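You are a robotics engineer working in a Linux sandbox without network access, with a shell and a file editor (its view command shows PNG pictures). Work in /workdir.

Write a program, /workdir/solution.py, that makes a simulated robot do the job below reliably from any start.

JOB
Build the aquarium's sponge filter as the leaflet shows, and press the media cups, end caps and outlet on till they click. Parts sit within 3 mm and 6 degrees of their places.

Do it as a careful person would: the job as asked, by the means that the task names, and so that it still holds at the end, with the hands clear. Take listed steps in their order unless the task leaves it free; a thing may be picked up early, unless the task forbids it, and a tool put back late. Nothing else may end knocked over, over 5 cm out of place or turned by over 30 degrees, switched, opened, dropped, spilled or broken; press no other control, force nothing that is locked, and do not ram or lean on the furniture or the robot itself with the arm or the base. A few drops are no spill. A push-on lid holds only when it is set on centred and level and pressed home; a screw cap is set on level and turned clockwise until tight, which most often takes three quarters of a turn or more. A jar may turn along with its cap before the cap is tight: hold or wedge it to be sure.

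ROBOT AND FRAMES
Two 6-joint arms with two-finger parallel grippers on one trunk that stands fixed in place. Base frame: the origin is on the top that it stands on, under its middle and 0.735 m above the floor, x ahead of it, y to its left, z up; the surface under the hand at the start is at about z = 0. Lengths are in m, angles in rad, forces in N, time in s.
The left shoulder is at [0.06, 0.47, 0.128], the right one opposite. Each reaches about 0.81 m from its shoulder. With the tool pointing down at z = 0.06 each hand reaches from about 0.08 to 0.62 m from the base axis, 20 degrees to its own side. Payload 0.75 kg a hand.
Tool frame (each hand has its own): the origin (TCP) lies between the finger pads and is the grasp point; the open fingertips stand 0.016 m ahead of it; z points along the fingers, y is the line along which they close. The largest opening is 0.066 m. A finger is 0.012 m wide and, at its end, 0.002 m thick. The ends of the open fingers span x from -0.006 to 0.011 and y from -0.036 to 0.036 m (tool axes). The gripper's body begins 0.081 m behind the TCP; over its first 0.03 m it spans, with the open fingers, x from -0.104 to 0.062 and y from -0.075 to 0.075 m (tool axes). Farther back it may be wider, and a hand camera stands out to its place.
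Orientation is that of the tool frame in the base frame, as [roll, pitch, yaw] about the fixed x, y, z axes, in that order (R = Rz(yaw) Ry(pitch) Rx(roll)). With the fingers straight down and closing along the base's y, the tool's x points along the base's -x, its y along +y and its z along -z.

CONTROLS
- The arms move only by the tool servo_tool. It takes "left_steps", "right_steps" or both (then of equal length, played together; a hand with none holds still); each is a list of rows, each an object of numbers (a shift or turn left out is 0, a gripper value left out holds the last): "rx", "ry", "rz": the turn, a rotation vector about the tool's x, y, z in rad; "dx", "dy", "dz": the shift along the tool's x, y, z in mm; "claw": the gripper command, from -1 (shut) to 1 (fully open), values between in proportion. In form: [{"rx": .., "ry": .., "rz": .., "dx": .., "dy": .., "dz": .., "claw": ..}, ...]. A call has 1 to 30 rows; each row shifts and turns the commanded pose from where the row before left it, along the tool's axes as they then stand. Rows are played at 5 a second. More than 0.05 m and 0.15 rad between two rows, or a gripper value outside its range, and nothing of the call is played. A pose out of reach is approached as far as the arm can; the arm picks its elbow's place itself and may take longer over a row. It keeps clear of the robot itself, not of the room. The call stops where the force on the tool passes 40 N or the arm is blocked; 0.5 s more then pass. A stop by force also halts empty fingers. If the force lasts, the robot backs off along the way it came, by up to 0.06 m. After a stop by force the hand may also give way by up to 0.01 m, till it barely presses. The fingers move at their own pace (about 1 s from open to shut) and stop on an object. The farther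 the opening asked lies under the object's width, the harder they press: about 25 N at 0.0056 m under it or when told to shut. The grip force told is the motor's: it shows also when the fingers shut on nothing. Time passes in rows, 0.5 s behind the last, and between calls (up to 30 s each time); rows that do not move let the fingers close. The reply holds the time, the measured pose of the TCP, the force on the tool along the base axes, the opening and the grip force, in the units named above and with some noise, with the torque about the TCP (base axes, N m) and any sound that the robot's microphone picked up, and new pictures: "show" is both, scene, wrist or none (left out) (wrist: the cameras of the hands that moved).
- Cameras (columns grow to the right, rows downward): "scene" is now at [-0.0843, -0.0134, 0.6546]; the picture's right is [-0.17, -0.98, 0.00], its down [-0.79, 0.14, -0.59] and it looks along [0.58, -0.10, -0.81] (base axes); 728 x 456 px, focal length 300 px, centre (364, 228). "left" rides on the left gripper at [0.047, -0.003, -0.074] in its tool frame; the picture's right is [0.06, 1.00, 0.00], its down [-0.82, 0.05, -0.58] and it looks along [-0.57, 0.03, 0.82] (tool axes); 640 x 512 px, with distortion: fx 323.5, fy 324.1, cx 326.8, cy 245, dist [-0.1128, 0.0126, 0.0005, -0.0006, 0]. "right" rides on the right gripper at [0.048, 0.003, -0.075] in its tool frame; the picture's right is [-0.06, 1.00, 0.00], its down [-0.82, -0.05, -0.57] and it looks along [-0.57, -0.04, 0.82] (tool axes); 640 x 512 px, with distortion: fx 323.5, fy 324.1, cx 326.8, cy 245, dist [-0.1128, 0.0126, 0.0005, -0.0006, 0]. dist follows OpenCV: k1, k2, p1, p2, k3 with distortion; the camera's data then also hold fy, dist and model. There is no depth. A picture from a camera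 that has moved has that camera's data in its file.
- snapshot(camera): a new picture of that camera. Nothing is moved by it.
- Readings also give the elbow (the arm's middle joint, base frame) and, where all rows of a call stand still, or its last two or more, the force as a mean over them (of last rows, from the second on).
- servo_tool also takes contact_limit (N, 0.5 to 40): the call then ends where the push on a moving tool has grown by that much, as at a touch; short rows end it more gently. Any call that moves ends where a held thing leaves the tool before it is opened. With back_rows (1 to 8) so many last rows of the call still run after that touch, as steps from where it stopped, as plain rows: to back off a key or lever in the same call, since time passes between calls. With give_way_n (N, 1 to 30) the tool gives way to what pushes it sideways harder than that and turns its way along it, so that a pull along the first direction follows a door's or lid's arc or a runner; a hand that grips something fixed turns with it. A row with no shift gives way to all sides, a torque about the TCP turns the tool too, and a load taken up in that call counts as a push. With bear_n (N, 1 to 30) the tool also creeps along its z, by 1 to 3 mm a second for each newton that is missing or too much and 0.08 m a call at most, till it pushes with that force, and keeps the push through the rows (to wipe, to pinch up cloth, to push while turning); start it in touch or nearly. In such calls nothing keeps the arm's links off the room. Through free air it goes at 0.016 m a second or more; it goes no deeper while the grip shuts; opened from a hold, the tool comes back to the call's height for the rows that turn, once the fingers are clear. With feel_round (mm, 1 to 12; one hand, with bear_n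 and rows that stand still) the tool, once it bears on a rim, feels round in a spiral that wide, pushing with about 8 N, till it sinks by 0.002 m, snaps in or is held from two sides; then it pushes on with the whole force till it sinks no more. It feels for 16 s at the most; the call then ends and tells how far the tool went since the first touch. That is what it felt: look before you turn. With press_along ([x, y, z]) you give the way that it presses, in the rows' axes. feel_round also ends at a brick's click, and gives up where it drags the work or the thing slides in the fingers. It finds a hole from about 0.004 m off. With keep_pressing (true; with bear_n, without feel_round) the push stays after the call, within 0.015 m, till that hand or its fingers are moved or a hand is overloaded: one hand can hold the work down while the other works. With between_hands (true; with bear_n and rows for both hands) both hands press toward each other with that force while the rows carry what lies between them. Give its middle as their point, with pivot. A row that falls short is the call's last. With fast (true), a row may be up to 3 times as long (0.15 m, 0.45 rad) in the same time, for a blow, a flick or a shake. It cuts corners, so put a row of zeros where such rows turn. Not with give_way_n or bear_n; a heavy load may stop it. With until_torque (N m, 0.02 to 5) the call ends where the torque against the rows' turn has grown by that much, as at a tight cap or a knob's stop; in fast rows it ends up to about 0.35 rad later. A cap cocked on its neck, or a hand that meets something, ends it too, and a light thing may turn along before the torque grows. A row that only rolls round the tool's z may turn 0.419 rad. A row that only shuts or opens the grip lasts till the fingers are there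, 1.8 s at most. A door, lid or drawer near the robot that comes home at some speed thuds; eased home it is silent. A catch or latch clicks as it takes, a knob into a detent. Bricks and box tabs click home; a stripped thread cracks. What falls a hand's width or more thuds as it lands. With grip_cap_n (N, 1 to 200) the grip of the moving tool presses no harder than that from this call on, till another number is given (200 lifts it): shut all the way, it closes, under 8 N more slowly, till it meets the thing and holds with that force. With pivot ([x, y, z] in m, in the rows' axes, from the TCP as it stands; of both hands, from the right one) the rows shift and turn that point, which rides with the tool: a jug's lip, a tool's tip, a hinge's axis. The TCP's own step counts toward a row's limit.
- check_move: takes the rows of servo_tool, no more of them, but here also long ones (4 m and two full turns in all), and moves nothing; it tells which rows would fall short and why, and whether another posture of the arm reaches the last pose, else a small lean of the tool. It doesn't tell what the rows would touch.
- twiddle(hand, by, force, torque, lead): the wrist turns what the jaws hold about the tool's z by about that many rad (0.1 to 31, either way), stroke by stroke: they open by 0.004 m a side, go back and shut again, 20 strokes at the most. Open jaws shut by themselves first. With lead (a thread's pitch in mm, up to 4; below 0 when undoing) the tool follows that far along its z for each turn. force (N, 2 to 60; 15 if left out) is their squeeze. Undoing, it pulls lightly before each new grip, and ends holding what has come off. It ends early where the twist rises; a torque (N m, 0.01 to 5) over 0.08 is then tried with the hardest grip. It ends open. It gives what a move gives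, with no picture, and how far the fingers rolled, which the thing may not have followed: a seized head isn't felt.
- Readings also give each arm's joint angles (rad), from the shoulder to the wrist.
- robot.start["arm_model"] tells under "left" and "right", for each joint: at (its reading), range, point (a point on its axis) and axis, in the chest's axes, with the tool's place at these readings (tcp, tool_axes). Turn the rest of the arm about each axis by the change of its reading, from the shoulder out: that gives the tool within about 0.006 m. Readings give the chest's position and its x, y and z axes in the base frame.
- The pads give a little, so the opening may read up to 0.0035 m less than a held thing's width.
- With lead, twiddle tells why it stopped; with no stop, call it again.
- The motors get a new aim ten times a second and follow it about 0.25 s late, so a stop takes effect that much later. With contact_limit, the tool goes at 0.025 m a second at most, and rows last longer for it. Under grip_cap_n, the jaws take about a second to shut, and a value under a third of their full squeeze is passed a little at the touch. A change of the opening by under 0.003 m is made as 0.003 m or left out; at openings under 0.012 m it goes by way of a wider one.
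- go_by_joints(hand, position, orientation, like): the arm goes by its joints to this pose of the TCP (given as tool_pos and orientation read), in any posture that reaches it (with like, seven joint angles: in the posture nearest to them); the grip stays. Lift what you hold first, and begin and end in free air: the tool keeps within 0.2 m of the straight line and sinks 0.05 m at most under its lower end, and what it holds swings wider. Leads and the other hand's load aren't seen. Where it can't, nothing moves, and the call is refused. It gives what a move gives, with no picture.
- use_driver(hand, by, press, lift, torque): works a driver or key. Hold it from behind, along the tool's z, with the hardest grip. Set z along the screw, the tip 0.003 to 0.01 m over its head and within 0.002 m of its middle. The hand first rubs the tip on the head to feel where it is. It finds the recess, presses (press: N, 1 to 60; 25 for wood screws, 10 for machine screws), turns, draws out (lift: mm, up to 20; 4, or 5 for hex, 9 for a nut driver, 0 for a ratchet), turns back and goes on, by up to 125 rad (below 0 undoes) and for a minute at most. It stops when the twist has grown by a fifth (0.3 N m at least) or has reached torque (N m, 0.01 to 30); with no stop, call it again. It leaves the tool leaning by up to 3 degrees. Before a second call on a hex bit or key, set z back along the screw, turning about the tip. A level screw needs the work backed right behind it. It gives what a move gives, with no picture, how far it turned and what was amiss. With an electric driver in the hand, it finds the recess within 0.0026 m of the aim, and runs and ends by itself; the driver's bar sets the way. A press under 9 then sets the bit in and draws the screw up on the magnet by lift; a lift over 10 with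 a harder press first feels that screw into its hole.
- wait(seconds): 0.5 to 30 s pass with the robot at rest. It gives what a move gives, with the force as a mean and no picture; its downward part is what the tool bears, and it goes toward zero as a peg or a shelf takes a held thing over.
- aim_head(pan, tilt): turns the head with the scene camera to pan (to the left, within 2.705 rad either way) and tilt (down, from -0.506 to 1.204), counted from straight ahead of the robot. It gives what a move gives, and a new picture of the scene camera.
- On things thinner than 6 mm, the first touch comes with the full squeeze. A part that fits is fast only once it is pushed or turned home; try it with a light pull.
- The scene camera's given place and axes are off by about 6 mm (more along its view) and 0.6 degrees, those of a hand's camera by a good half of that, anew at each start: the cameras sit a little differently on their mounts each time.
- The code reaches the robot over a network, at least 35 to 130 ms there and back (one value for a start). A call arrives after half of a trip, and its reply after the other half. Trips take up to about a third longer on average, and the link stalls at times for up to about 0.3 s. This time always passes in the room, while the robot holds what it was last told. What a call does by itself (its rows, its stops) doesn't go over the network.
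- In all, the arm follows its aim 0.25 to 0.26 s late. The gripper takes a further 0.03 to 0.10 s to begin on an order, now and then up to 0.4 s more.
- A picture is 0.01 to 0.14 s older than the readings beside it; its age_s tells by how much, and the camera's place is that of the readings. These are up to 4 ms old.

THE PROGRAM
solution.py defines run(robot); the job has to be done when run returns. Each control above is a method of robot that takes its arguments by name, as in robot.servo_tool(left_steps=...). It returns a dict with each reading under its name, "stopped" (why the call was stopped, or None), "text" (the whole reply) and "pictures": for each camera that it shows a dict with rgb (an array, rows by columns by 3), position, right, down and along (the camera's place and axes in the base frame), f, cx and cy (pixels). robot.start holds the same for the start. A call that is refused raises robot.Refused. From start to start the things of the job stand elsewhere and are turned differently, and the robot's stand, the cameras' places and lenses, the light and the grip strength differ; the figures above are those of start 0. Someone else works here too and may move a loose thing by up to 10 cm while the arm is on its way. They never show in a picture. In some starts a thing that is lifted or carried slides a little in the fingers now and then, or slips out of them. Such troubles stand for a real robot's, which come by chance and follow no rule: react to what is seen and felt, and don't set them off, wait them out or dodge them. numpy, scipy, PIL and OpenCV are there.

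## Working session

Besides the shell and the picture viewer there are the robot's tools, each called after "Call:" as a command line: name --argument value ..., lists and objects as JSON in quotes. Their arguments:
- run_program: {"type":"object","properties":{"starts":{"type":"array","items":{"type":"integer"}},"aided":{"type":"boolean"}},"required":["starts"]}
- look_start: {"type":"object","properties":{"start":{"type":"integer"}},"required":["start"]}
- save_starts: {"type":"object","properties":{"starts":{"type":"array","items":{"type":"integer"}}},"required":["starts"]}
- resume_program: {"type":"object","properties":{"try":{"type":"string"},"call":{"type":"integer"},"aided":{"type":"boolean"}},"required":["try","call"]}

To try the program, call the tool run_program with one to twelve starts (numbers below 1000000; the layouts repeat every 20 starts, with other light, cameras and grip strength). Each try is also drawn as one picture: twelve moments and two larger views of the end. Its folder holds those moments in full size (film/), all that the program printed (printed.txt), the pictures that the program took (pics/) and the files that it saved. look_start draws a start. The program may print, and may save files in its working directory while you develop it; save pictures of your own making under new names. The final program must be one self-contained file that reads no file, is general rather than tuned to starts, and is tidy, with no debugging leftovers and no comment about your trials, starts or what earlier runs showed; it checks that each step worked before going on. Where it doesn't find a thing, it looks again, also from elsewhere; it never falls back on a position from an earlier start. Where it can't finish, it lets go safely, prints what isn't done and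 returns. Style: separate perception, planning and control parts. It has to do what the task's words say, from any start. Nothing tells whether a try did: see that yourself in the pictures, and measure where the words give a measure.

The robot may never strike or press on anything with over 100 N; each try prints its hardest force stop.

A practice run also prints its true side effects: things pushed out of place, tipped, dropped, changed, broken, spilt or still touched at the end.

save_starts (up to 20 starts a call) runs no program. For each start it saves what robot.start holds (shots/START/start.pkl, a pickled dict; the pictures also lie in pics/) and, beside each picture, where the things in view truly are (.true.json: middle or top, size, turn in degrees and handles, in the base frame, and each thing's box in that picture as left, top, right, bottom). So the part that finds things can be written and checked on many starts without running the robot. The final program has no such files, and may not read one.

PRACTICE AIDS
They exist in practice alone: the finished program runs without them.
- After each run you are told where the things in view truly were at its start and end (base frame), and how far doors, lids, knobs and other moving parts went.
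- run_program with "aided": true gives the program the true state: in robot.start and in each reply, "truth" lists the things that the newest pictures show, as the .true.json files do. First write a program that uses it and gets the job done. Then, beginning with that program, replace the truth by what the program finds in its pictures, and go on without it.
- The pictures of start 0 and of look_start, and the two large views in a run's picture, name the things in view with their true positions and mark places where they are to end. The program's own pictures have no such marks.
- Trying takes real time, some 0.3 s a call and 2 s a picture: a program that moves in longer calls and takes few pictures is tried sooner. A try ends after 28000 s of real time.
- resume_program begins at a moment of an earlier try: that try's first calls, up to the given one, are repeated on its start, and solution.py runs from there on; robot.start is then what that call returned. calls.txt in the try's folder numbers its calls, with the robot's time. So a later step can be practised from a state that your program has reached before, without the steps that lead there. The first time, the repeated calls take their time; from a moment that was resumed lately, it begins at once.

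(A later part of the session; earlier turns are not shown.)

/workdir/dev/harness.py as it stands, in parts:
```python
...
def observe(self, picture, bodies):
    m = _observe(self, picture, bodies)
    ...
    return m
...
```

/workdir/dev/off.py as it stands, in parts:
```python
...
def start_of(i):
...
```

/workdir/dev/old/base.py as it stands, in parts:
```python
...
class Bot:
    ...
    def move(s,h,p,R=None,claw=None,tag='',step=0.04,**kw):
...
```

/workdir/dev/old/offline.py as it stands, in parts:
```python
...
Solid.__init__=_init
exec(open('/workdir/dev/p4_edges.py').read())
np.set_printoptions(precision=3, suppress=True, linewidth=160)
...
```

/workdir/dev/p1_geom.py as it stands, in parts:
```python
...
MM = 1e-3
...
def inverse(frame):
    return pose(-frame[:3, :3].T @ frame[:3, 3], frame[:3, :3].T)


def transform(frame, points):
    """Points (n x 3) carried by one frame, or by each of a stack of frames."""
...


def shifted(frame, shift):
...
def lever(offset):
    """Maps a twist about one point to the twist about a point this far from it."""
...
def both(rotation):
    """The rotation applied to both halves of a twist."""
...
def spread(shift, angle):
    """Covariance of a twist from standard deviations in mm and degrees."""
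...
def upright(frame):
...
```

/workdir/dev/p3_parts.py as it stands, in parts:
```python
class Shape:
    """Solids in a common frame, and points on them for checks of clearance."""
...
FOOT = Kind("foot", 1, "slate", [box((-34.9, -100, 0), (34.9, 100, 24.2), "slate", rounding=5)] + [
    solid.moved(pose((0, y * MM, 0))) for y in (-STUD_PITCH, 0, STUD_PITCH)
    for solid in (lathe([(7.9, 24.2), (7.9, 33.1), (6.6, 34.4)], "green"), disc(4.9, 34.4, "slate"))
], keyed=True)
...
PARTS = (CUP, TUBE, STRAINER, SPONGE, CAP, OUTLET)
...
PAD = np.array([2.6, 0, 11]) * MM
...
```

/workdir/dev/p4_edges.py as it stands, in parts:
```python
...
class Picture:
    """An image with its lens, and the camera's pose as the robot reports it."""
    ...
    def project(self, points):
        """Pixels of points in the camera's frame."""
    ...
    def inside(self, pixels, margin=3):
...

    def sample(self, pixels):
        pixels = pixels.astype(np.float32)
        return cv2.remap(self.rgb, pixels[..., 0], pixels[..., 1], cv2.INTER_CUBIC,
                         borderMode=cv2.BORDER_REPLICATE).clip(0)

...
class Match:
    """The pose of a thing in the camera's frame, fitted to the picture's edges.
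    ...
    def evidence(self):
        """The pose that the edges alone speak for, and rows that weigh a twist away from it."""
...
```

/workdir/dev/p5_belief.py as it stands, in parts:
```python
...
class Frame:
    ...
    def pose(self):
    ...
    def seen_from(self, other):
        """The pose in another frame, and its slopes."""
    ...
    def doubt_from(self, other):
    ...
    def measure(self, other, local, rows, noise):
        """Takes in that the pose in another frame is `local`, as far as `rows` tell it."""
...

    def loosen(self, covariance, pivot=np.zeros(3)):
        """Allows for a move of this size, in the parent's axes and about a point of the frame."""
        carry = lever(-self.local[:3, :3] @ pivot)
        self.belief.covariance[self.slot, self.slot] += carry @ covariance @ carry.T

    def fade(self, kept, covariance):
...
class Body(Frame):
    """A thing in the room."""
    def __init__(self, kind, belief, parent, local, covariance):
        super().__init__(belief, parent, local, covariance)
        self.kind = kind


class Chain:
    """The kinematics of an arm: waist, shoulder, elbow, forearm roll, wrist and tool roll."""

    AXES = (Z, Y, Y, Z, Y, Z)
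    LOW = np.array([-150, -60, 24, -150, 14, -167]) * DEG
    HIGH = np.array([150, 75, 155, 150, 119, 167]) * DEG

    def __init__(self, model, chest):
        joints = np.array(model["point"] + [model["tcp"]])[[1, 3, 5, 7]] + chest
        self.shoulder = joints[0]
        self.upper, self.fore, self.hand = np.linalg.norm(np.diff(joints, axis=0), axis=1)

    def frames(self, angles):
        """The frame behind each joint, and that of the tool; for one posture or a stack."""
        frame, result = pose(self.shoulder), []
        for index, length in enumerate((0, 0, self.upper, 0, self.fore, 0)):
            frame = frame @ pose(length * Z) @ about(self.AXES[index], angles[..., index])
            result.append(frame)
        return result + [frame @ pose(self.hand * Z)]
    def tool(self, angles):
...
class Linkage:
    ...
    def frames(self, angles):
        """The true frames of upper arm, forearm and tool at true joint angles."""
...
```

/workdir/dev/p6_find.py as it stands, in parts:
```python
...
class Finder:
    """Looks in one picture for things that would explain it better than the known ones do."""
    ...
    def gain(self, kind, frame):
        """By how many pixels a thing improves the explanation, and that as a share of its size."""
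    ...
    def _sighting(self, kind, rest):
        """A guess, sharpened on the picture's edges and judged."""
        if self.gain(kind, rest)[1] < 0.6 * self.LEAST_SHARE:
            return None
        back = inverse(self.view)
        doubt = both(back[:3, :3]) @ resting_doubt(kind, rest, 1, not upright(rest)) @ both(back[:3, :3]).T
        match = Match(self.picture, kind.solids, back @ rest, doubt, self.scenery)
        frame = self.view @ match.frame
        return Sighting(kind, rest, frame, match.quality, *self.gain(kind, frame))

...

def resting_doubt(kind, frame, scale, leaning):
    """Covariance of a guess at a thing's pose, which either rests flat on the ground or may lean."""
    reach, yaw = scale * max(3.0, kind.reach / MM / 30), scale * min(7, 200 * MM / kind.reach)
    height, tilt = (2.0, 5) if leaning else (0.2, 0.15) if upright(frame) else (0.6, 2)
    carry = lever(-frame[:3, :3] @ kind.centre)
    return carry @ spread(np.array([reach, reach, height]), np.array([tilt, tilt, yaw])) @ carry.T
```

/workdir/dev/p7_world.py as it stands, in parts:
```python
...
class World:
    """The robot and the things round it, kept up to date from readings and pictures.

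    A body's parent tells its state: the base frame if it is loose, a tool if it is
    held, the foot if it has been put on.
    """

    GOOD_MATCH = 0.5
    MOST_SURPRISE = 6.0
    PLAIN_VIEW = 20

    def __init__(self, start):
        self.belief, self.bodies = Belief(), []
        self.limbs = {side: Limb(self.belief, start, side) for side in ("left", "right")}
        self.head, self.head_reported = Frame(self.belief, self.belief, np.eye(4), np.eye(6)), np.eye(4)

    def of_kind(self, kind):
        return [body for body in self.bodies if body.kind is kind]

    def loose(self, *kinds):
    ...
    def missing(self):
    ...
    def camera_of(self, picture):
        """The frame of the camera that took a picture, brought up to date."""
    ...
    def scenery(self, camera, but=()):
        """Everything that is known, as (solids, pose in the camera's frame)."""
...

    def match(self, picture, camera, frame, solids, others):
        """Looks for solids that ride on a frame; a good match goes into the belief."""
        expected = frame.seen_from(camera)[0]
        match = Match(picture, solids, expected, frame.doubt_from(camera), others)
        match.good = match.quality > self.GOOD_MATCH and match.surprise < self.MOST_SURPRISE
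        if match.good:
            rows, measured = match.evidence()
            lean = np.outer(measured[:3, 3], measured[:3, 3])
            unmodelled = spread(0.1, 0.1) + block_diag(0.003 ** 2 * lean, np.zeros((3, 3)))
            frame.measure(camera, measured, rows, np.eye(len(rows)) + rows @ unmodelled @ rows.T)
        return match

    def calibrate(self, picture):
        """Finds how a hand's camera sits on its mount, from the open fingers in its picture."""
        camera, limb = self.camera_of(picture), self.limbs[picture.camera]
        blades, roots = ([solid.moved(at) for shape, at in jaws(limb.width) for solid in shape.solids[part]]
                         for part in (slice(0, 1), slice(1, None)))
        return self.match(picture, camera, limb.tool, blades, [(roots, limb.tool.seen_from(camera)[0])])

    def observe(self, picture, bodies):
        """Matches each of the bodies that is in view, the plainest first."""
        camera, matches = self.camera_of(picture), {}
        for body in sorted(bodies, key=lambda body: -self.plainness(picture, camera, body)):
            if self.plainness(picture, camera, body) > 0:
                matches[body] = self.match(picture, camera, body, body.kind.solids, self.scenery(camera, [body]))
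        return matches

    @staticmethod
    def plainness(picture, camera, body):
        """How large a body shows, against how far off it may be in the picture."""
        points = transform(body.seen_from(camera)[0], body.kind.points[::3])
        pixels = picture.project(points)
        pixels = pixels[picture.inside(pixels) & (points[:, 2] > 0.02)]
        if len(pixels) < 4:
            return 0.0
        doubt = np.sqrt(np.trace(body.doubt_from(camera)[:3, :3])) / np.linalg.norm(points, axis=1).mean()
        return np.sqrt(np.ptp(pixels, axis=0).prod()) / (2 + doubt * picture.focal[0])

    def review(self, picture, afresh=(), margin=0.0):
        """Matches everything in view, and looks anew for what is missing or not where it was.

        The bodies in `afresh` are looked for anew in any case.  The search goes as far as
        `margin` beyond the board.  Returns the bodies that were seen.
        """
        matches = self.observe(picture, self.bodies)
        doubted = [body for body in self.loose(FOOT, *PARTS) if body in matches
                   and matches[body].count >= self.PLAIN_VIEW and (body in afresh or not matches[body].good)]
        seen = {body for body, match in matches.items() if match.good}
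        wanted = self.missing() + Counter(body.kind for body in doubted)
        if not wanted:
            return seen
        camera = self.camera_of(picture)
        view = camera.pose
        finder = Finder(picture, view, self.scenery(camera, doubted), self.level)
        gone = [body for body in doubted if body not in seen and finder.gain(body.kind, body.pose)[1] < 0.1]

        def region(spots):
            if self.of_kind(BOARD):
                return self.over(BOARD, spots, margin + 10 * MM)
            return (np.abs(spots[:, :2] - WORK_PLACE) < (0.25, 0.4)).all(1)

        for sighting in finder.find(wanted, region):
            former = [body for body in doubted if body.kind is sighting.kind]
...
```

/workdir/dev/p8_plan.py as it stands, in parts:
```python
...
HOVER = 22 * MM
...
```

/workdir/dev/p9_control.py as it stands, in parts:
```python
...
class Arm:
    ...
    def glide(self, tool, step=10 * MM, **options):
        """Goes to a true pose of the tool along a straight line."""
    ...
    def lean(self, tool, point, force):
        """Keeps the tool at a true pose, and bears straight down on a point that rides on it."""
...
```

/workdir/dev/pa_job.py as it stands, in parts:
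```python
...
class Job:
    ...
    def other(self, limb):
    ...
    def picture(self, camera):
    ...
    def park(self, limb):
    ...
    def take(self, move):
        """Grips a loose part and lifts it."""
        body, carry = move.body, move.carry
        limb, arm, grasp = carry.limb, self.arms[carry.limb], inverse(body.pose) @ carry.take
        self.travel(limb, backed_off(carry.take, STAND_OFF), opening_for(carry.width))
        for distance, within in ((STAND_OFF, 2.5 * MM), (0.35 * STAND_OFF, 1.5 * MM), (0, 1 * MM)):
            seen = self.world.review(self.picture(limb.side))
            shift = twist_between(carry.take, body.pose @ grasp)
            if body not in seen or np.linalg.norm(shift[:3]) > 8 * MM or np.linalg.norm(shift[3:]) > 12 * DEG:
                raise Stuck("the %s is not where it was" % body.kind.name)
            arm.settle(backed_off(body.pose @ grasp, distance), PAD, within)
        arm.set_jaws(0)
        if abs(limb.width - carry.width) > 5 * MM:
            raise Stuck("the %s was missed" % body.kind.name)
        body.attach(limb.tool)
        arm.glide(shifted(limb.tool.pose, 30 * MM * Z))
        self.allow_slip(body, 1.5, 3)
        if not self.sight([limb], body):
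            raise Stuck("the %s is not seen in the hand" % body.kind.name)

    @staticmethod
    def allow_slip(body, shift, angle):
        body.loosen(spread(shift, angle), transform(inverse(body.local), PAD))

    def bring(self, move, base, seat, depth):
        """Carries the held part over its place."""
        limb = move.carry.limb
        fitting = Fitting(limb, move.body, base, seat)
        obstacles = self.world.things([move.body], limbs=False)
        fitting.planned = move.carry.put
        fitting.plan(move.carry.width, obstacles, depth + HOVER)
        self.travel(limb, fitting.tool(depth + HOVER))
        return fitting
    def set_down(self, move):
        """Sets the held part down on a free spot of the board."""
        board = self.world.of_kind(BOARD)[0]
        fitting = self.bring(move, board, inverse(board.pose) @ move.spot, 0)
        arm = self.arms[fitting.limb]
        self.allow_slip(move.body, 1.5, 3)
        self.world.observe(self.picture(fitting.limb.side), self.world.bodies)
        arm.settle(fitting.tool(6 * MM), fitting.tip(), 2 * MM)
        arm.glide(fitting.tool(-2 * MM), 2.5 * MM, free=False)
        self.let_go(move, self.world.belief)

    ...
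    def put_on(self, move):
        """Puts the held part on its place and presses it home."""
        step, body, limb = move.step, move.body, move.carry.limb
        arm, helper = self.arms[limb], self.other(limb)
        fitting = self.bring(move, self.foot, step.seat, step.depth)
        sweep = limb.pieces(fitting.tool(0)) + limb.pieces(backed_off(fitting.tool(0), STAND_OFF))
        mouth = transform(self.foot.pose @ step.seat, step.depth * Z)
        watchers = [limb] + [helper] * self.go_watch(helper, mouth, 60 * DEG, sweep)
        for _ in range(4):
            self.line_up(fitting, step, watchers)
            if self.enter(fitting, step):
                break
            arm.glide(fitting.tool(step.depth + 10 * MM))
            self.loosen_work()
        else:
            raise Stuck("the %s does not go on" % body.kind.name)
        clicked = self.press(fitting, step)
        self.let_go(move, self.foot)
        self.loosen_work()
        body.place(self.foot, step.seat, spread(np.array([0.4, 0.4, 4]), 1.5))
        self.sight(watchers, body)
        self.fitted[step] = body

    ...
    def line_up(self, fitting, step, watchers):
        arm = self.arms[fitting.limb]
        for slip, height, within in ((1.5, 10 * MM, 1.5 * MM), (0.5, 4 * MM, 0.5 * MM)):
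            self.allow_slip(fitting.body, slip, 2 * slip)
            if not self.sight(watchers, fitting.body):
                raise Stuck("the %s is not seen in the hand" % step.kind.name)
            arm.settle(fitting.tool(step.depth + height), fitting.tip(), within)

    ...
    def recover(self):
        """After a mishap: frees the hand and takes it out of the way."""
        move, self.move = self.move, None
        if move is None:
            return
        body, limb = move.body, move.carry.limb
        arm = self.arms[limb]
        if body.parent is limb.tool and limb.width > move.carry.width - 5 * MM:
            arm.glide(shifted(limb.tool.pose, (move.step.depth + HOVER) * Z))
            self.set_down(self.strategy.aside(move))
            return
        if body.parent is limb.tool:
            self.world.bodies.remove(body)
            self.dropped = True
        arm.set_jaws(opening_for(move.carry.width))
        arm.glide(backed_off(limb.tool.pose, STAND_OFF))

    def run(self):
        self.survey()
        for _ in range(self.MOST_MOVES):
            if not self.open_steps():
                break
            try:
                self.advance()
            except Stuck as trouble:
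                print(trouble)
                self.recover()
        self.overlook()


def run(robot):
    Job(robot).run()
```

View /workdir/start0/pics/000_scene.png

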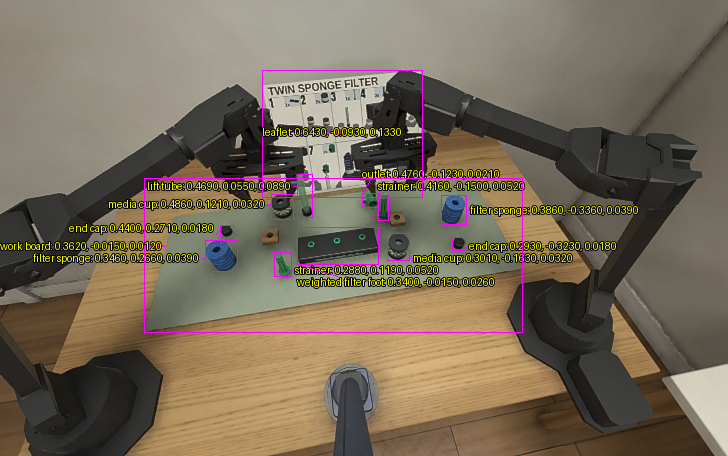

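```bash
cd /workdir && ls; ls runs; ls runs/012*; cat dev/ov.py dev/off.py dev/lagx.py
```

```text
__pycache__
dev
pics
runs
shots
solution.py
start0
002_start9
003_start0
004_start0
005_start0
005_start13
005_start5
005_start7
006_start0
007_start0
007_start5
007_start7
008_start0
009_start1
010_start1
011_start1
012_start11
calls.txt
ck_adv_13.pkl
ck_adv_98.pkl
film
film.png
log.pkl
ov_000l.jpg
ov_000r.jpg
ov_000s.jpg
ov_003s.jpg
ov_005l.jpg
ov_007l.jpg
ov_010r.jpg
ov_012r.jpg
ov_014s.jpg
ov_016l.jpg
ov_019r.jpg
ov_021r.jpg
ov_023r.jpg
ov_028r.jpg
ov_035r.jpg
ov_039r.jpg
ov_040l.jpg
ov_042r.jpg
ov_043l.jpg
ov_050r.jpg
ov_051l.jpg
ov_053r.jpg
ov_054l.jpg
ov_063r.jpg
ov_064l.jpg
ov_066r.jpg
ov_067l.jpg
ov_076r.jpg
ov_077l.jpg
ov_080r.jpg
ov_081l.jpg
ov_093r.jpg
ov_103s.jpg
ov_105l.jpg
ov_107l.jpg
ov_108l.jpg
ov_111l.jpg
ov_118l.jpg
ov_121l.jpg
ov_122r.jpg
ov_124l.jpg
ov_125r.jpg
ov_134l.jpg
ov_135r.jpg
ov_137l.jpg
ov_138r.jpg
ov_144l.jpg
ov_145r.jpg
ov_148l.jpg
ov_149r.jpg
ov_156l.jpg
ov_157r.jpg
ov_158l.jpg
ov_159r.jpg
pics
printed.txt
say.txt
solution.py
#!/usr/bin/env python3
# ov.py run cols scale names...   montage of overlay pictures
import sys,cv2,glob,numpy as np
run=sorted(glob.glob('/workdir/runs/'+sys.argv[1]+'*'))[-1]; cols=int(sys.argv[2]); sc=float(sys.argv[3]); ims=[]
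for n in sys.argv[4:]:
    for f in sorted(glob.glob(f'{run}/ov_{n.zfill(3) if n.isdigit() else n}*.jpg')): ims.append(cv2.resize(cv2.imread(f),None,fx=sc,fy=sc,interpolation=cv2.INTER_AREA))
H=max(i.shape[0] for i in ims);W=max(i.shape[1] for i in ims)
ims=[cv2.copyMakeBorder(i,0,H-i.shape[0],0,W-i.shape[1],0) for i in ims]
while len(ims)%cols: ims.append(np.zeros_like(ims[0]))
cv2.imwrite('/tmp/a.png',np.vstack([np.hstack(ims[i:i+cols]) for i in range(0,len(ims),cols)]))
import os; os.environ['OPENBLAS_NUM_THREADS']='1'
import glob
for f in sorted(glob.glob('/workdir/dev/p[0-9a-z]_*.py'))+['/workdir/dev/harness.py']: exec(compile(open(f).read(),f,'exec'))
os.makedirs('/tmp/w',exist_ok=True); os.chdir('/tmp/w'); os.environ['NOOV']='1'
def start_of(i):
    s=pickle.load(open(f'/workdir/shots/{i}/start.pkl','rb')); s['truth']=json.load(open(f'/workdir/shots/{i}/pics/000_scene.true.json'))['things']; return s
exec(open('/workdir/dev/off.py').read())
def trace(run,side):
    L=pickle.load(open(glob.glob(f'/workdir/runs/{run}*/log.pkl')[0],'rb')); i=int(glob.glob(f'/workdir/runs/{run}*')[0].split('start')[1])%20
    s=start_of(i); ch=Chain(s['arm_model'][side],s['chest position']); C=None; out=[]
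    for n,(name,k,o) in enumerate(L):
        if name!='servo_tool' or side+'_steps' not in k: continue
        R=tool_reading(o,side)
        if C is None: C=tool_reading(s,side)
        A=[ch.solve(C)]
        for r in k[side+'_steps']:
            C=C@pose(np.array([r.get(x,0) for x in('dx','dy','dz')])*MM,turn([r.get(x,0) for x in('rx','ry','rz')])); A.append(ch.solve(C))
        if o['stopped']: C=R; A.append(ch.solve(C))
        out.append((n+1,np.array(A),ch.solve(R),np.array(o[side+'_joint angles'])[[0,1,3,4,5,6]],ch))
    return out
if __name__=='__main__':
    T=trace(sys.argv[1],sys.argv[2]); a,b=int(sys.argv[3]),int(sys.argv[4])
    for p,t in zip(T,T[1:]):
        if a<=t[0]<=b: print(t[0],len(t[1])-1,'daim',((t[1][-1]-t[1][0])/DEG).round(2),'dq',((t[2]-p[2])/DEG).round(2),'lead',((t[1][-1]-t[2]-Arm.DROOP*t[4].weight(t[2]))/DEG).round(2))
```

```bash
cd /workdir/dev && git add -A >/dev/null 2>&1; git -c user.name=me -c user.email=me@x commit -qm "first pipeline" ; python3 - <<'EOF'
import re
def sub(f, a, b, n=1):
    s=open(f).read(); assert s.count(a)>=1, (f,a); open(f,'w').write(s.replace(a,b) if n==0 else s.replace(a,b,n))
# Body.slack
sub('p5_belief.py','''    def loosen(self, covariance, pivot=np.zeros(3)):
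        """Allows for a move of this size, in the parent's axes and about a point of the frame."""
        carry = lever(-self.local[:3, :3] @ pivot)
        self.belief.covariance[self.slot, self.slot] += carry @ covariance @ carry.T
''','''    def loosen(self, covariance):
        """Allows for a move of this size, in the parent's axes."""
        self.belief.covariance[self.slot, self.slot] += covariance
''')
sub('p5_belief.py','''        self.kind = kind


class Chain''','''        self.kind = kind

    def slack(self, size):
        """Covariance of a move by about so many mm, of the sort that the body's state allows."""
        if isinstance(self.parent, Body):
            return spread(np.array([0.3, 0.3, 1]) * size, 0.6 * size)
        if self.parent is self.belief:
            return resting_doubt(self.kind, self.local, size / 3, False)
        carry = lever(self.local[:3, 3] - PAD)
        return carry @ spread(np.array([1, 0.4, 1]) * size, np.array([1, 2.5, 1]) * size) @ carry.T


def resting_doubt(kind, frame, scale, leaning):
    """Covariance of a guess at a thing's pose, which either rests flat on the ground or may lean."""
    reach, yaw = scale * max(3.0, kind.reach / MM / 30), scale * min(7, 200 * MM / kind.reach)
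    height, tilt = (2.0, 5) if leaning else (0.2, 0.15) if upright(frame) else (0.6, 2)
    carry = lever(-frame[:3, :3] @ kind.centre)
    return carry @ spread(np.array([reach, reach, height]), np.array([tilt, tilt, yaw])) @ carry.T


class Chain''')
s=open('p6_find.py').read(); i=s.index('\n\ndef resting_doubt'); open('p6_find.py','w').write(s[:i])
sub('p6_find.py','''        if self.gain(kind, rest)[1] < 0.6 * self.LEAST_SHARE:
            return None
        back = inverse(self.view)
''','''        back = inverse(self.view)
        if not self.picture.frames(kind, back @ rest) or self.gain(kind, rest)[1] < 0.6 * self.LEAST_SHARE:
            return None
''')
sub('p4_edges.py','''    def sample(self, pixels):''','''    def frames(self, shape, frame):
        """Whether most of a shape, at a pose in the camera's frame, lies within the picture."""
        points = transform(frame, shape.points)
        return np.mean(self.inside(self.project(points)) & (points[:, 2] > 0.02)) > 0.65

    def sample(self, pixels):''')
s=open('p7_world.py').read()
i=s.index('    def match(self'); j=s.index('    def calibrate')
s=s[:i]+'''    def match(self, picture, camera, frame, shape, others, slack=np.zeros((6, 6))):
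        """Looks for a shape that rides on a frame; a good match goes into the belief.

        `slack` allows for a move that is not known of, and asks for a better match.
        """
        expected = frame.seen_from(camera)[0]
        axes = both(camera.pose[:3, :3].T @ frame.parent.pose[:3, :3])
        unmodelled = spread(0.1 + 2 * shape.reach, 0.1)
        unmodelled[:3, :3] += 0.003 ** 2 * np.outer(expected[:3, 3], expected[:3, 3])
        doubt = frame.doubt_from(camera) + axes @ slack @ axes.T + unmodelled
        match = Match(picture, shape.solids, expected, doubt, others)
        match.good = match.quality > self.GOOD_MATCH + 0.1 * slack.any() and match.surprise < self.MOST_SURPRISE
        if match.good:
            rows, measured = match.evidence()
            frame.loosen(slack)
            frame.measure(camera, measured, rows, np.eye(len(rows)) + rows @ unmodelled @ rows.T)
        return match

'''+s[j:]
s=s.replace('''        return self.match(picture, camera, limb.tool, blades, [(roots''','''        return self.match(picture, camera, limb.tool, Shape(blades), [(roots''')
s=s.replace('''            if self.plainness(picture, camera, body) > 0:
                matches[body] = self.match(picture, camera, body, body.kind.solids, self.scenery(camera, [body]))
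        return matches
''','''            if self.plainness(picture, camera, body) > 0:
                others = self.scenery(camera, [body])
                matches[body] = self.match(picture, camera, body, body.kind, others)
                for size in self.SLACKS:
                    if self.contradicts(picture, body, matches[body]):
                        match = self.match(picture, camera, body, body.kind, others, body.slack(size))
                        matches[body] = match if match.good else matches[body]
        return matches

    def in_plain_view(self, picture, body, match):
        """Whether enough of a body should show to tell that it is not there."""
        framed = picture.frames(body.kind, body.seen_from(self.camera_of(picture))[0])
        return match.count >= self.PLAIN_VIEW * (1 if framed else 5)

    def contradicts(self, picture, body, match):
        return not match.good and self.in_plain_view(picture, body, match)
''')
s=s.replace("    PLAIN_VIEW = 20\n","    PLAIN_VIEW = 20\n    SLACKS = (2.5, 7)\n")
s=s.replace('''        doubted = [body for body in self.loose(FOOT, *PARTS) if body in matches
                   and matches[body].count >= self.PLAIN_VIEW and (body in afresh or not matches[body].good)]
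        seen = {body for body, match in matches.items() if match.good}
        wanted = self.missing() + Counter(body.kind for body in doubted)
        if not wanted:
            return seen
        camera = self.camera_of(picture)
        view = camera.pose
        finder = Finder(picture, view, self.scenery(camera, doubted), self.level)
''','''        camera, seen = self.camera_of(picture), {body for body, match in matches.items() if match.good}
        doubted = [body for body in self.loose(FOOT, *PARTS) if body in matches and (body in afresh or body not in seen)
                   and matches[body].count >= self.PLAIN_VIEW and picture.frames(body.kind, body.seen_from(camera)[0])]
        wanted = self.missing() + Counter(body.kind for body in doubted)
        if not wanted:
            return seen
        view = camera.pose
        riders = [body for body in self.bodies if body.parent in doubted]
        finder = Finder(picture, view, self.scenery(camera, doubted + riders), self.level)
''')
open('p7_world.py','w').write(s)
s=open('pa_job.py').read()
s=s.replace('''    @staticmethod
    def allow_slip(body, shift, angle):
        body.loosen(spread(shift, angle), transform(inverse(body.local), PAD))

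''','')
s=s.replace("self.allow_slip(body, 1.5, 3)","body.loosen(body.slack(1.5))").replace("self.allow_slip(move.body, 1.5, 3)","move.body.loosen(move.body.slack(1.5))").replace("self.allow_slip(fitting.body, slip, 2 * slip)","fitting.body.loosen(fitting.body.slack(slip))")
s=s.replace('''            except Stuck as trouble:
                print(trouble)
                self.recover()
''','''            except Stuck as trouble:
                print(trouble)
                try:
                    self.recover()
                except Stuck as trouble:
                    print(trouble)
                    return
''')
s=s.replace('''            arm.glide(shifted(limb.tool.pose, (move.step.depth + HOVER) * Z))
            self.set_down''','''            arm.glide(shifted(limb.tool.pose, (move.step.depth + HOVER) * Z))
            self.park(self.other(limb))
            self.set_down''')
s=s.replace('''        for _ in range(4):
            self.line_up''','''        for _ in range(6):
            self.line_up''').replace("(0.5, 4 * MM, 0.5 * MM)","(0.5, 4 * MM, 0.7 * MM)")
open('pa_job.py','w').write(s)
EOF
./build.sh harness.py; cat mkw.py; cat > /tmp/t1.py <<'EOF'
exec(open('/workdir/dev/off.py').read())
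for i in (0,2,11):
    s=start_of(i); w=World(s); P={c:Picture(c,d) for c,d in s['pictures'].items()}
    t=time.time()
    print([ (round(m.quality,2),m.good) for m in (w.calibrate(P[x]) for x in w.limbs)])
    w.review(P['scene'])
    for x in w.limbs: w.observe(P[x],w.bodies)
    print(i,+w.missing() and {k.name:v for k,v in (+w.missing()).items()},time.time()-t)
EOF
python3 /tmp/t1.py
```

```text
1967 ../solution.py
exec(open('/workdir/dev/off.py').read())
for i in map(int,sys.argv[1:]):
    s=start_of(i); w=World(s); P={c:Picture(c,s['pictures'][c]) for c in ('scene','left','right')}
    for c in ('left','right'): w.calibrate(P[c])
    w.review(P['scene'])
    for c in ('left','right'): w.observe(P[c],w.bodies)
    for c in ('left','right'): w.review(P[c],[b for b in w.bodies if not upright(b.pose) or b.kind is OUTLET])
    checkpoint(w,'w%d'%i)
    for c in P: overlay(w,P[c],'%03d%s'%(i,c[0]))
    o=w.of_kind(OUTLET)[0]; ct=transform(o.pose,OUTLET.centre)
    print(i,'outlet',ct*1000,'axis',o.pose[:3,2],'spout',-o.pose[:3,0],'low',transform(o.pose,OUTLET.points)[:,2].min()*1000,[t['yaw'] for t in s['truth'] if t['name']=='outlet'])
[(np.float64(0.88), np.True_), (np.float64(0.99), np.True_)]
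0 Counter() 7.874866962432861
[(np.float64(0.89), np.True_), (np.float64(0.99), np.True_)]
2 {'lift tube': 1} 8.012788534164429
[(np.float64(0.89), np.True_), (np.float64(0.96), np.True_)]
11 Counter() 8.396652698516846bash: git: command not found
```

Call:
run_program --starts '[0,3]' --aided true

```text
start 0: the program ran to its end; ended at 1703 s after 722 calls; force stops 0; side effects: none; picture: runs/013_start0/film.png
truly, at the start (base frame, m): strainer middle [0.288, 0.119, 0.052], turned -114.0 degrees; filter sponge middle [0.346, 0.266, 0.039], turned -109.0 degrees; strainer middle [0.416, -0.15, 0.052], turned 152.0 degrees; filter sponge middle [0.386, -0.336, 0.039], turned 97.0 degrees; lift tube middle [0.469, 0.055, 0.089], turned -90.0 degrees; media cup middle [0.486, 0.121, 0.032], turned 167.0 degrees; end cap middle [0.44, 0.271, 0.018], turned 98.0 degrees; media cup middle [0.301, -0.163, 0.032], turned -56.0 degrees; end cap middle [0.293, -0.323, 0.018], turned -134.0 degrees; outlet middle [0.476, -0.123, 0.021], turned 94.0 degrees; weighted filter foot middle [0.34, -0.015, 0.026], turned -90.0 degrees; work board middle [0.362, -0.015, 0.012], turned -90.0 degrees; leaflet middle [0.643, -0.093, 0.133], turned -89.0 degrees
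truly, at the end (base frame, m): strainer middle [0.335, 0.055, 0.111], turned 105.0 degrees; filter sponge middle [0.334, 0.266, 0.039], turned -116.0 degrees; strainer middle [0.336, -0.073, 0.111], turned 86.0 degrees; filter sponge middle [0.386, -0.336, 0.039], turned 97.0 degrees; lift tube middle [0.336, -0.009, 0.113], turned -58.0 degrees; media cup middle [0.336, -0.073, 0.056], turned 141.0 degrees; end cap middle [0.44, 0.271, 0.018], turned 98.0 degrees; media cup middle [0.335, 0.055, 0.056], turned -55.0 degrees; end cap middle [0.293, -0.323, 0.018], turned -134.0 degrees; outlet middle [0.253, -0.215, 0.021], turned 60.0 degrees; weighted filter foot middle [0.336, -0.009, 0.026], turned -89.0 degrees; work board middle [0.362, -0.015, 0.012], turned -90.0 degrees
the media cup is not where it was
the outlet is not where it was
the sponge was missed
the sponge was missed
the sponge was missed
the sponge was missed
the sponge was missed
the sponge was missed
the sponge was missed
the sponge was missed
the sponge was missed
the sponge was missed
the sponge was missed
the sponge was missed
the sponge was missed
the sponge was missed
the sponge was missed
the sponge was missed
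the sponge was missed
the sponge was missed
the sponge was missed
the sponge was missed
the sponge was missed
the sponge was missed
the sponge was missed
the sponge was missed
the sponge was missed
the sponge was missed
the sponge was missed
the sponge was missed
the sponge was missed
the sponge was missed
the sponge was missed
the sponge was missed

start 3: the program ran to its end; ended at 2032 s after 797 calls; force stops 0; side effects: none; picture: runs/013_start3/film.png
truly, at the start (base frame, m): strainer middle [0.416, 0.201, 0.052], turned 32.0 degrees; filter sponge middle [0.466, 0.369, 0.039], turned 167.0 degrees; strainer middle [0.454, -0.116, 0.052], turned -16.0 degrees; filter sponge middle [0.449, -0.242, 0.039], turned 113.0 degrees; lift tube middle [0.469, 0.155, 0.089], turned -90.0 degrees; media cup middle [0.484, 0.288, 0.032], turned -158.0 degrees; end cap middle [0.334, 0.361, 0.018], turned -105.0 degrees; media cup middle [0.28, -0.09, 0.032], turned -90.0 degrees; end cap middle [0.283, -0.215, 0.018], turned 91.0 degrees; outlet middle [0.48, -0.045, 0.021], turned -60.0 degrees; weighted filter foot middle [0.339, 0.085, 0.026], turned -90.0 degrees; work board middle [0.362, 0.085, 0.012], turned -90.0 degrees; leaflet middle [0.667, 0.064, 0.133], turned -90.0 degrees
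truly, at the end (base frame, m): strainer middle [0.336, 0.151, 0.111], turned 161.0 degrees; filter sponge middle [0.48, 0.241, 0.039], turned 170.0 degrees; strainer middle [0.337, 0.023, 0.111], turned 55.0 degrees; filter sponge middle [0.449, -0.242, 0.039], turned 113.0 degrees; lift tube middle [0.337, 0.087, 0.113], turned -104.0 degrees; media cup middle [0.337, 0.023, 0.056], turned 18.0 degrees; end cap middle [0.334, 0.361, 0.018], turned -105.0 degrees; media cup middle [0.336, 0.151, 0.056], turned -67.0 degrees; end cap middle [0.283, -0.215, 0.018], turned 91.0 degrees; outlet middle [0.48, -0.045, 0.021], turned -60.0 degrees; weighted filter foot middle [0.337, 0.087, 0.026], turned -90.0 degrees; work board middle [0.362, 0.085, 0.012], turned -90.0 degrees
the sponge was missed
the sponge was missed
the sponge was missed
the sponge was missed
the sponge is not where it was
the sponge was missed
the sponge was missed
the sponge was missed
the sponge was missed
the sponge was missed
the sponge was missed
the sponge was missed
the sponge was missed
the sponge was missed
the sponge was missed
the sponge was missed
the sponge was missed
the sponge was missed
the sponge was missed
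the sponge was missed
the sponge was missed
the sponge was missed
the sponge was missed
the sponge was missed
the sponge was missed
the sponge was missed
the sponge was missed
the sponge was missed
the sponge was missed
the sponge was missed
the sponge was missed
the sponge was missed
the sponge was missed
the sponge was missed
the sponge was missed
```

```bash
cd /workdir; grep -v '\] *found' runs/013_start0/say.txt | cut -c1-210 | head -170
```

```text
[0]   see left !boar:0.00/11/0.0 !spon:1.00/165/6.3 tube:0.90/180/4.9
[0]   see right foot:0.96/393/4.6 spon:1.00/160/5.8
[3]   see scene boar:1.00/388/4.4
[5]   see left 
[7]   see left spon:0.99/198/4.5
[10]   see right !bloc:0.35/88/0.5
[12]   see right spon:0.99/212/4.3
[13] ADVANCE 0 t 39.8 cpu 13
[14]   see scene 
[16]   see right 
[18]   see right 
[18] TAKE cup right cost 0.2 slants 20 20 w 50  cup [486, 121, 32] t0; cup [301, -163, 32] t0
[20]   see right 
[21]   see right 
[23]   see right 
[28]    jaws 0 -> 0.0489 25.1
[30]   see right cup:0.82/151/1.3
[30]   in hand [-1.  -0.   0.  -0.3 -0.2 -1.3] cup [486, 121, 32] t0; cup [302, -166, 61] t0
[33]   see right cup:0.76/135/0.2
[34]   see left cup:0.86/139/3.5
[34]    sight True [ 3.2  1.3 29.3  0.3  0.1  0. ] sd [0.3  0.37 0.33 0.2  0.18 0.9 ] cup [486, 121, 32] t0; cup [343, 51, 85] t0; foot [339, -15, 26] t0
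[35]      glide  [-0.3  0.1 16.9  0.1  0.3  0. ] F [7.8, 16.3, 0.9] w 0.0489
[36]   see right cup:0.78/129/1.2
[37]   see left cup:0.66/126/2.9
[37]    sight True [ 0.2 -0.  16.9  0.3  0.5  0. ] sd [0.25 0.31 0.26 0.19 0.17 0.74] cup [486, 121, 32] t0; cup [340, 50, 73] t0; foot [339, -15, 26] t0
[38]      glide  [-0.5 -0.9 12.   0.2  0.6  0. ] F [9.6, 18.5, -0.8] w 0.0489
[39]      glide  [-0.4 -0.3 12.7 -0.1  0.   0. ] F [9.7, 18.1, -0.7] w 0.0489
[40]      glide  [-0.6 -0.5  3.7 -0.3 -0.3  0. ] F [3.2, 5.4, 2.4] w 0.0489
[41]      lean 4 [-1.1 -1.6  1.8 -0.2 -0.1  0. ] F [1.4, 1.3, 4.7] w 0.0489
[42]      lean 9 [-1.4 -2.   1.5 -0.   0.1  0. ] F [-1.0, -2.8, 7.5] w 0.0489
[43]      lean 14 [-1.7 -2.8  0.7  0.2  0.3  0. ] F [-0.7, -2.0, 14.8] w 0.0489
[44]    << servo_tool None ['heard: snap']
[44]      lean 18 [-2.1 -3.2 -0.2  0.3  0.3  0. ] F [-0.2, -0.7, 17.0] w 0.0489
[45]      lean 0 [-2.3 -3.1 -0.3  0.2  0.   0. ] F [5.1, 10.8, -2.3] w 0.0489
[46]    jaws 63 -> 0.0629 0.0
[48]   see right cup:0.79/129/3.2
[49]   see left cup:0.51/111/3.9
[49]    sight True [ 0.2 -0.3 -0.4 -1.4 -1.   0. ] sd [0.25 0.28 0.26 0.17 0.2  1.03] cup [486, 121, 32] t0; cup [338, 47, 56] t0; foot [338, -17, 26] t0
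[49] ADVANCE 1 t 121.2 cpu 45
[53]   see scene 
[55]   see left foot:0.83/41/4.4
[55] TAKE cup left cost 0.2 slants 19 19 w 50  cup [486, 121, 32] t0; cup [338, 47, 56] t0
[58]   see left tube:0.84/200/4.3 cup:0.88/37/5.0
[59]   see left foot:0.62/166/4.4 !cup:0.50/138/0.7 tube:0.88/212/4.5
[59] RECOVER the media cup is not where it was cup [486, 121, 32] t0; cup [338, 47, 56] t0
[60]    jaws 63 -> 0.0629 0.0
[61] ADVANCE 1 t 169.7 cpu 62
[64]   see scene 
[66]   see left 
[66] TAKE cup left cost 0.2 slants 19 19 w 50  cup [486, 121, 32] t0; cup [338, 47, 56] t0
[69]   see left tube:0.88/215/5.0
[70]   see left 
[73]   see left 
[75]    jaws 0 -> 0.0483 24.9
[77]   see left cup:0.68/143/2.3
[77]   in hand [ 0.2 -0.   1.  -0.1  0.   0.5] cup [490, 117, 65] t1; cup [338, 47, 56] t0
[81]   see left cup:0.78/134/5.4 cup:0.52/89/2.7
[82]   see right cup:0.51/129/5.7
[82]    sight True [ 0.6 -6.  33.4 -0.4  8.7  0. ] sd [0.27 0.34 0.35 0.28 0.28 1.12] cup [340, -81, 91] t1; cup [338, 47, 56] t0; foot [338, -17, 26] t0
[83]      glide  [ 1.7 -0.7 23.  -0.5  0.4  0. ] F [-11.0, 18.7, -4.3] w 0.0483
[84]      glide  [ 1.6 -0.5 19.6 -0.3  0.2  0. ] F [-9.7, 14.3, -3.1] w 0.0483
[85]      glide  [ 0.6  0.5 23.7  0.  -0.1  0. ] F [-12.4, 21.7, -3.8] w 0.0483
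[86]   see left cup:0.54/79/1.4 cup:0.82/141/3.7
[87]   see right cup:0.71/136/1.7
[87]    sight True [ 0.4  6.4 26.  -0.2 -8.2  0. ] sd [0.27 0.66 0.31 0.2  0.34 1.83] cup [339, -77, 81] t9; cup [338, 47, 56] t0; foot [338, -17, 26] t0
[88]      glide  [-1.1 -0.8  8.8  0.1 -0.6  0. ] F [12.8, -20.9, 0.6] w 0.0483
[89]      glide  [-0.3  0.7 12.4  0.4 -0.3  0. ] F [7.6, -14.1, -3.0] w 0.0483
[90]      glide  [ 1.3  0.6 15.7 -0.1  0.2  0. ] F [12.8, -21.2, 0.4] w 0.0483
[91]      glide  [ 0.8  0.3 17.6 -0.1  0.3  0. ] F [-8.8, 12.7, -4.1] w 0.0483
[92]      glide  [ 1.6 -1.3 18.2 -0.4  0.6  0. ] F [2.4, -4.0, 1.9] w 0.0483
[93]      glide  [-1.2 -0.7  3.9  0.3  0.2  0. ] F [2.2, -3.4, 3.5] w 0.0483
[94]      lean 4 [-1.5  0.3  1.9  0.1 -0.2  0. ] F [-3.3, 3.5, 4.2] w 0.0483
[95]      lean 9 [-1.5  0.5  1.6 -0.3 -0.4  0. ] F [3.7, -8.4, 13.8] w 0.0483
[96]    << servo_tool None ['heard: snap']
[96]      lean 14 [-1.5  2.4  0.1 -0.9 -0.9  0. ] F [7.6, -16.0, 20.1] w 0.0483
[97]      lean 0 [-1.8  3.3  0.6 -0.6 -1.1  0. ] F [0.4, 0.9, 0.7] w 0.0483
[98]    jaws 63 -> 0.0632 0.1
[100]   see left foot:0.95/266/4.0 cup:0.75/129/3.3 cup:0.69/59/4.4
[101]   see right cup:0.64/82/2.4 cup:1.00/48/1.3
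[101]    sight True [-0.1  0.9  0.3 -0.2  0.4  0. ] sd [0.35 0.83 0.28 0.26 0.22 4.4 ] cup [337, -77, 56] t0; cup [336, 51, 56] t0; foot [336, -13, 26] t0
[101] ADVANCE 2 t 259.4 cpu 81
[105]   see scene 
[107]   see right 
[107] TAKE tube right cost 0.8 slants 39 40 w 17  tube [469, 55, 89] t0
[109]   see right 
[111]   see right 
[114]   see right 
[117]    jaws 0 -> 0.0165 24.9
[119]   see right tube:0.87/367/1.5
[119]   in hand [-1.9 -0.6 -2.2  0.9 -0.4  0.3] tube [469, 56, 115] t0
[123]   see right cup:0.85/78/1.9 tube:0.71/291/0.9
[124]   see left foot:0.56/189/4.0 cup:0.81/125/3.6 tube:0.82/279/2.0 cup:0.93/113/3.0
[124]    sight True [-0.1  0.3 30.5  0.7  1.9  0. ] sd [0.62 0.65 0.48 0.38 0.36 2.64] tube [336, -12, 143] t0; foot [336, -13, 26] t0
[125]      glide  [-0.6 -0.6 17.1  0.1  0.4  0. ] F [7.4, 10.1, -0.1] w 0.0165
[126]   see right cup:0.82/80/1.6 tube:0.70/294/5.0
[127]   see left cup:0.79/125/2.0 tube:0.84/269/5.8 cup:0.97/113/1.7
[127]    sight True [ 0.3  0.2 16.9 -1.3 -1.7  0. ] sd [0.27 0.32 0.28 0.18 0.19 2.23] tube [336, -15, 129] t2; foot [336, -13, 26] t0
[128]      glide  [ 0.8  0.7 14.8  0.  -0.2  0. ] F [-6.2, -8.9, -1.8] w 0.0165
[129]      glide  [-1.6 -2.4 12.8  0.3  0.5  0. ] F [-2.1, -1.6, -2.2] w 0.0165
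[130]      glide  [ 1.3  0.3 14.7 -0.1 -0.1  0. ] F [4.0, 5.0, -0.4] w 0.0165
[131]      glide  [ 1.4 -0.7 14.3 -0.1  0.   0. ] F [3.5, 2.3, -2.1] w 0.0165
[132]      glide  [-0.5 -1.1 13.9  0.1  0.2  0. ] F [-2.2, -2.4, -1.6] w 0.0165
[133]      glide  [-0.5 -0.3  2.5 -0.1  0.4  0. ] F [1.8, 0.7, 4.2] w 0.0165
[134]      lean 4 [-1.  -0.6  0.8 -0.4  0.5  0. ] F [-1.6, -1.2, 8.1] w 0.0165
[135]      lean 9 [-0.7 -1.1  0.6 -0.6  0.7  0. ] F [-0.3, 1.3, 16.0] w 0.0165
[136]      lean 14 [-0.2 -2.9  0.3 -1.2  1.3  0. ] F [3.8, 5.9, 21.2] w 0.0167
[137]      lean 0 [-0.7 -2.5  0.7 -1.2  1.2  0. ] F [3.6, 4.7, 1.0] w 0.0167
[138]    jaws 30 -> 0.0308 0.2
[140]   see right cup:0.87/79/0.9 tube:0.75/355/2.1
[141]   see left cup:0.80/128/2.5 tube:0.87/329/3.6 cup:0.93/117/1.7
[141]    sight True [-0.8  0.   0.  -0.5 -0.2  0. ] sd [0.24 0.27 0.31 0.16 0.16 1.37] tube [336, -13, 113] t0; foot [336, -13, 26] t0
[141] ADVANCE 3 t 342.4 cpu 97
[145]   see scene 
[147]   see left foot:0.96/158/4.7
[147] TAKE stra left cost 0.4 slants 29 30 w 15  strainer [288, 119, 52] t0; strainer [416, -150, 52] t0
[149]   see left 
[151]   see left 
[153]   see left 
[155]    jaws 0 -> 0.0146 25.1
[157]   see left cup:0.83/64/1.7 stra:0.98/137/4.0
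[157]   in hand [ 5.   4.5 -0.8 -3.2  2.2 -0.4] strainer [287, 120, 78] t1; strainer [416, -150, 52] t0
[161]   see left tube:0.90/151/3.3 stra:0.99/139/0.8
[162]   see right tube:0.91/344/1.2 cup:0.82/121/2.2 stra:0.94/165/2.7 cup:0.97/137/2.3
[162]    sight True [ 6.2  5.5 33.1 -4.2 -2.8  0. ] sd [0.52 0.53 0.41 0.49 0.48 2.45] strainer [341, 55, 143] t4; strainer [416, -150, 52] t0; foot [336, -13, 26] t0
[163]      glide  [ 1.6  1.4 21.2 -0.1 -0.2  0. ] F [-0.8, 0.7, 3.2] w 0.0143
[164]      glide  [ 0.1  0.  21.4  0.1  0.2  0. ] F [-0.3, 0.4, -2.2] w 0.0143
[165]   see left tube:0.89/165/2.8 stra:0.97/136/2.4
[166]   see right tube:0.90/340/1.3 cup:0.80/114/1.5 stra:0.93/167/1.5 cup:0.99/135/1.0
[166]    sight True [ 0.1  0.6 21.1  1.1  1.   0. ] sd [0.26 0.26 0.29 0.15 0.16 1.43] strainer [338, 53, 131] t2; strainer [416, -150, 52] t0; foot [336, -13, 26] t0
[167]      glide  [ 0.2 -0.8 16.1  0.1  0.4  0. ] F [1.9, -1.7, 4.2] w 0.0143
[168]      glide  [-0.2  0.9 15.   0.1 -0.1  0. ] F [-2.1, 3.0, -3.5] w 0.0143
[169]      glide  [-0.1  0.9 15.2  0.1 -0.1  0. ] F [-5.5, 4.9, -2.4] w 0.0143
[170]      glide  [ 1.3 -0.6 18.2 -0.1  0.1  0. ] F [-5.3, 4.2, -1.9] w 0.0143
[171]      glide  [ 0.9 -1.1 16.6 -0.3  0.3  0. ] F [5.8, -4.1, 2.6] w 0.0143
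[172]      glide  [ 0.4 -1.8  9.9 -0.3  0.7  0. ] F [0.7, 0.1, 9.2] w 0.0143
[173]      lean 4 [-0.7  2.2  3.8 -0.7 -0.8  0. ] F [-0.6, -1.8, 3.5] w 0.0146
[174]      lean 4 [-0.6  2.6  0.9 -0.6 -0.7  0. ] F [2.0, -1.9, 10.2] w 0.0146
[175]      lean 9 [ 0.1  3.2  0.5 -1.2 -1.   0. ] F [3.3, -4.3, 18.2] w 0.0146
[176]      lean 14 [ 0.6  3.8  0.1 -1.9 -1.4  0. ] F [0.4, -3.5, 23.0] w 0.0146
[177]      lean 0 [ 0.5  3.8  0.6 -2.  -1.4  0. ] F [0.6, -0.2, -1.6] w 0.0149
[178]    jaws 29 -> 0.0289 0.1
[180]   see left tube:0.85/143/2.3 cup:0.75/12/2.3 stra:0.86/91/0.5
[181]   see right tube:0.90/347/2.0 cup:0.84/84/1.1 cup:0.98/140/1.6 stra:0.99/155/2.0
[181]    sight True [ 0.  -0.2  0.3 -0.4 -0.1  0. ] sd [0.23 0.23 0.32 0.17 0.16 1.41] strainer [336, 55, 111] t0; strainer [416, -150, 52] t0; foot [336, -9, 26] t0
[181] ADVANCE 4 t 432.6 cpu 114
[184]   see scene 
[187]   see right !outl:0.46/141/4.6
[190]   see right foot:0.63/66/4.6
[190] TAKE outl right cost 7.8 slants 52 50 w 35 relay outlet [476, -123, 21] t90
[192]   see right foot:0.93/86/4.9 stra:0.53/163/4.9 outl:0.79/163/4.4
[194]   see right 
[194] RECOVER the outlet is not where it was outlet [476, -123, 21] t90
[195]    jaws 48 -> 0.0478 0.1
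[196] ADVANCE 4 t 507.2 cpu 147
[198]   see scene 
[200]   see right outl:0.54/163/5.8 !stra:0.97/94/6.2
[200] TAKE outl right cost 2.2 slants 6 10 w 39 relay outlet [476, -123, 21] t90
[203]   see right spon:0.95/13/4.1
[204]   see right 
[209]   see right 
[212]    jaws 0 -> 0.0383 25.0
[214]   see right cup:0.71/47/1.2 outl:0.67/183/1.4
[214]   in hand [-0.3 -0.5 -1.1 -1.1  2.7  1.2] outlet [475, -123, 47] t90
[217]   see right 
[218]      glide  [ 1.1 -3.6  0.3  0.1 -0.2 -0.2] F [2.5, 2.9, 3.1] w 0.0383
[219]      glide  [ 1.2 -1.1  0.2  0.1 -0.2 -0.1] F [-0.7, 0.6, 17.4] w 0.0383
[220]      lean 0 [ 1.  -1.4  0.3  0.1 -0.2 -0.1] F [-0.7, -0.2, -1.1] w 0.0383
[221]    jaws 53 -> 0.0524 0.2
[222] ADVANCE 4 t 583.9 cpu 171
[224]   see scene 
```

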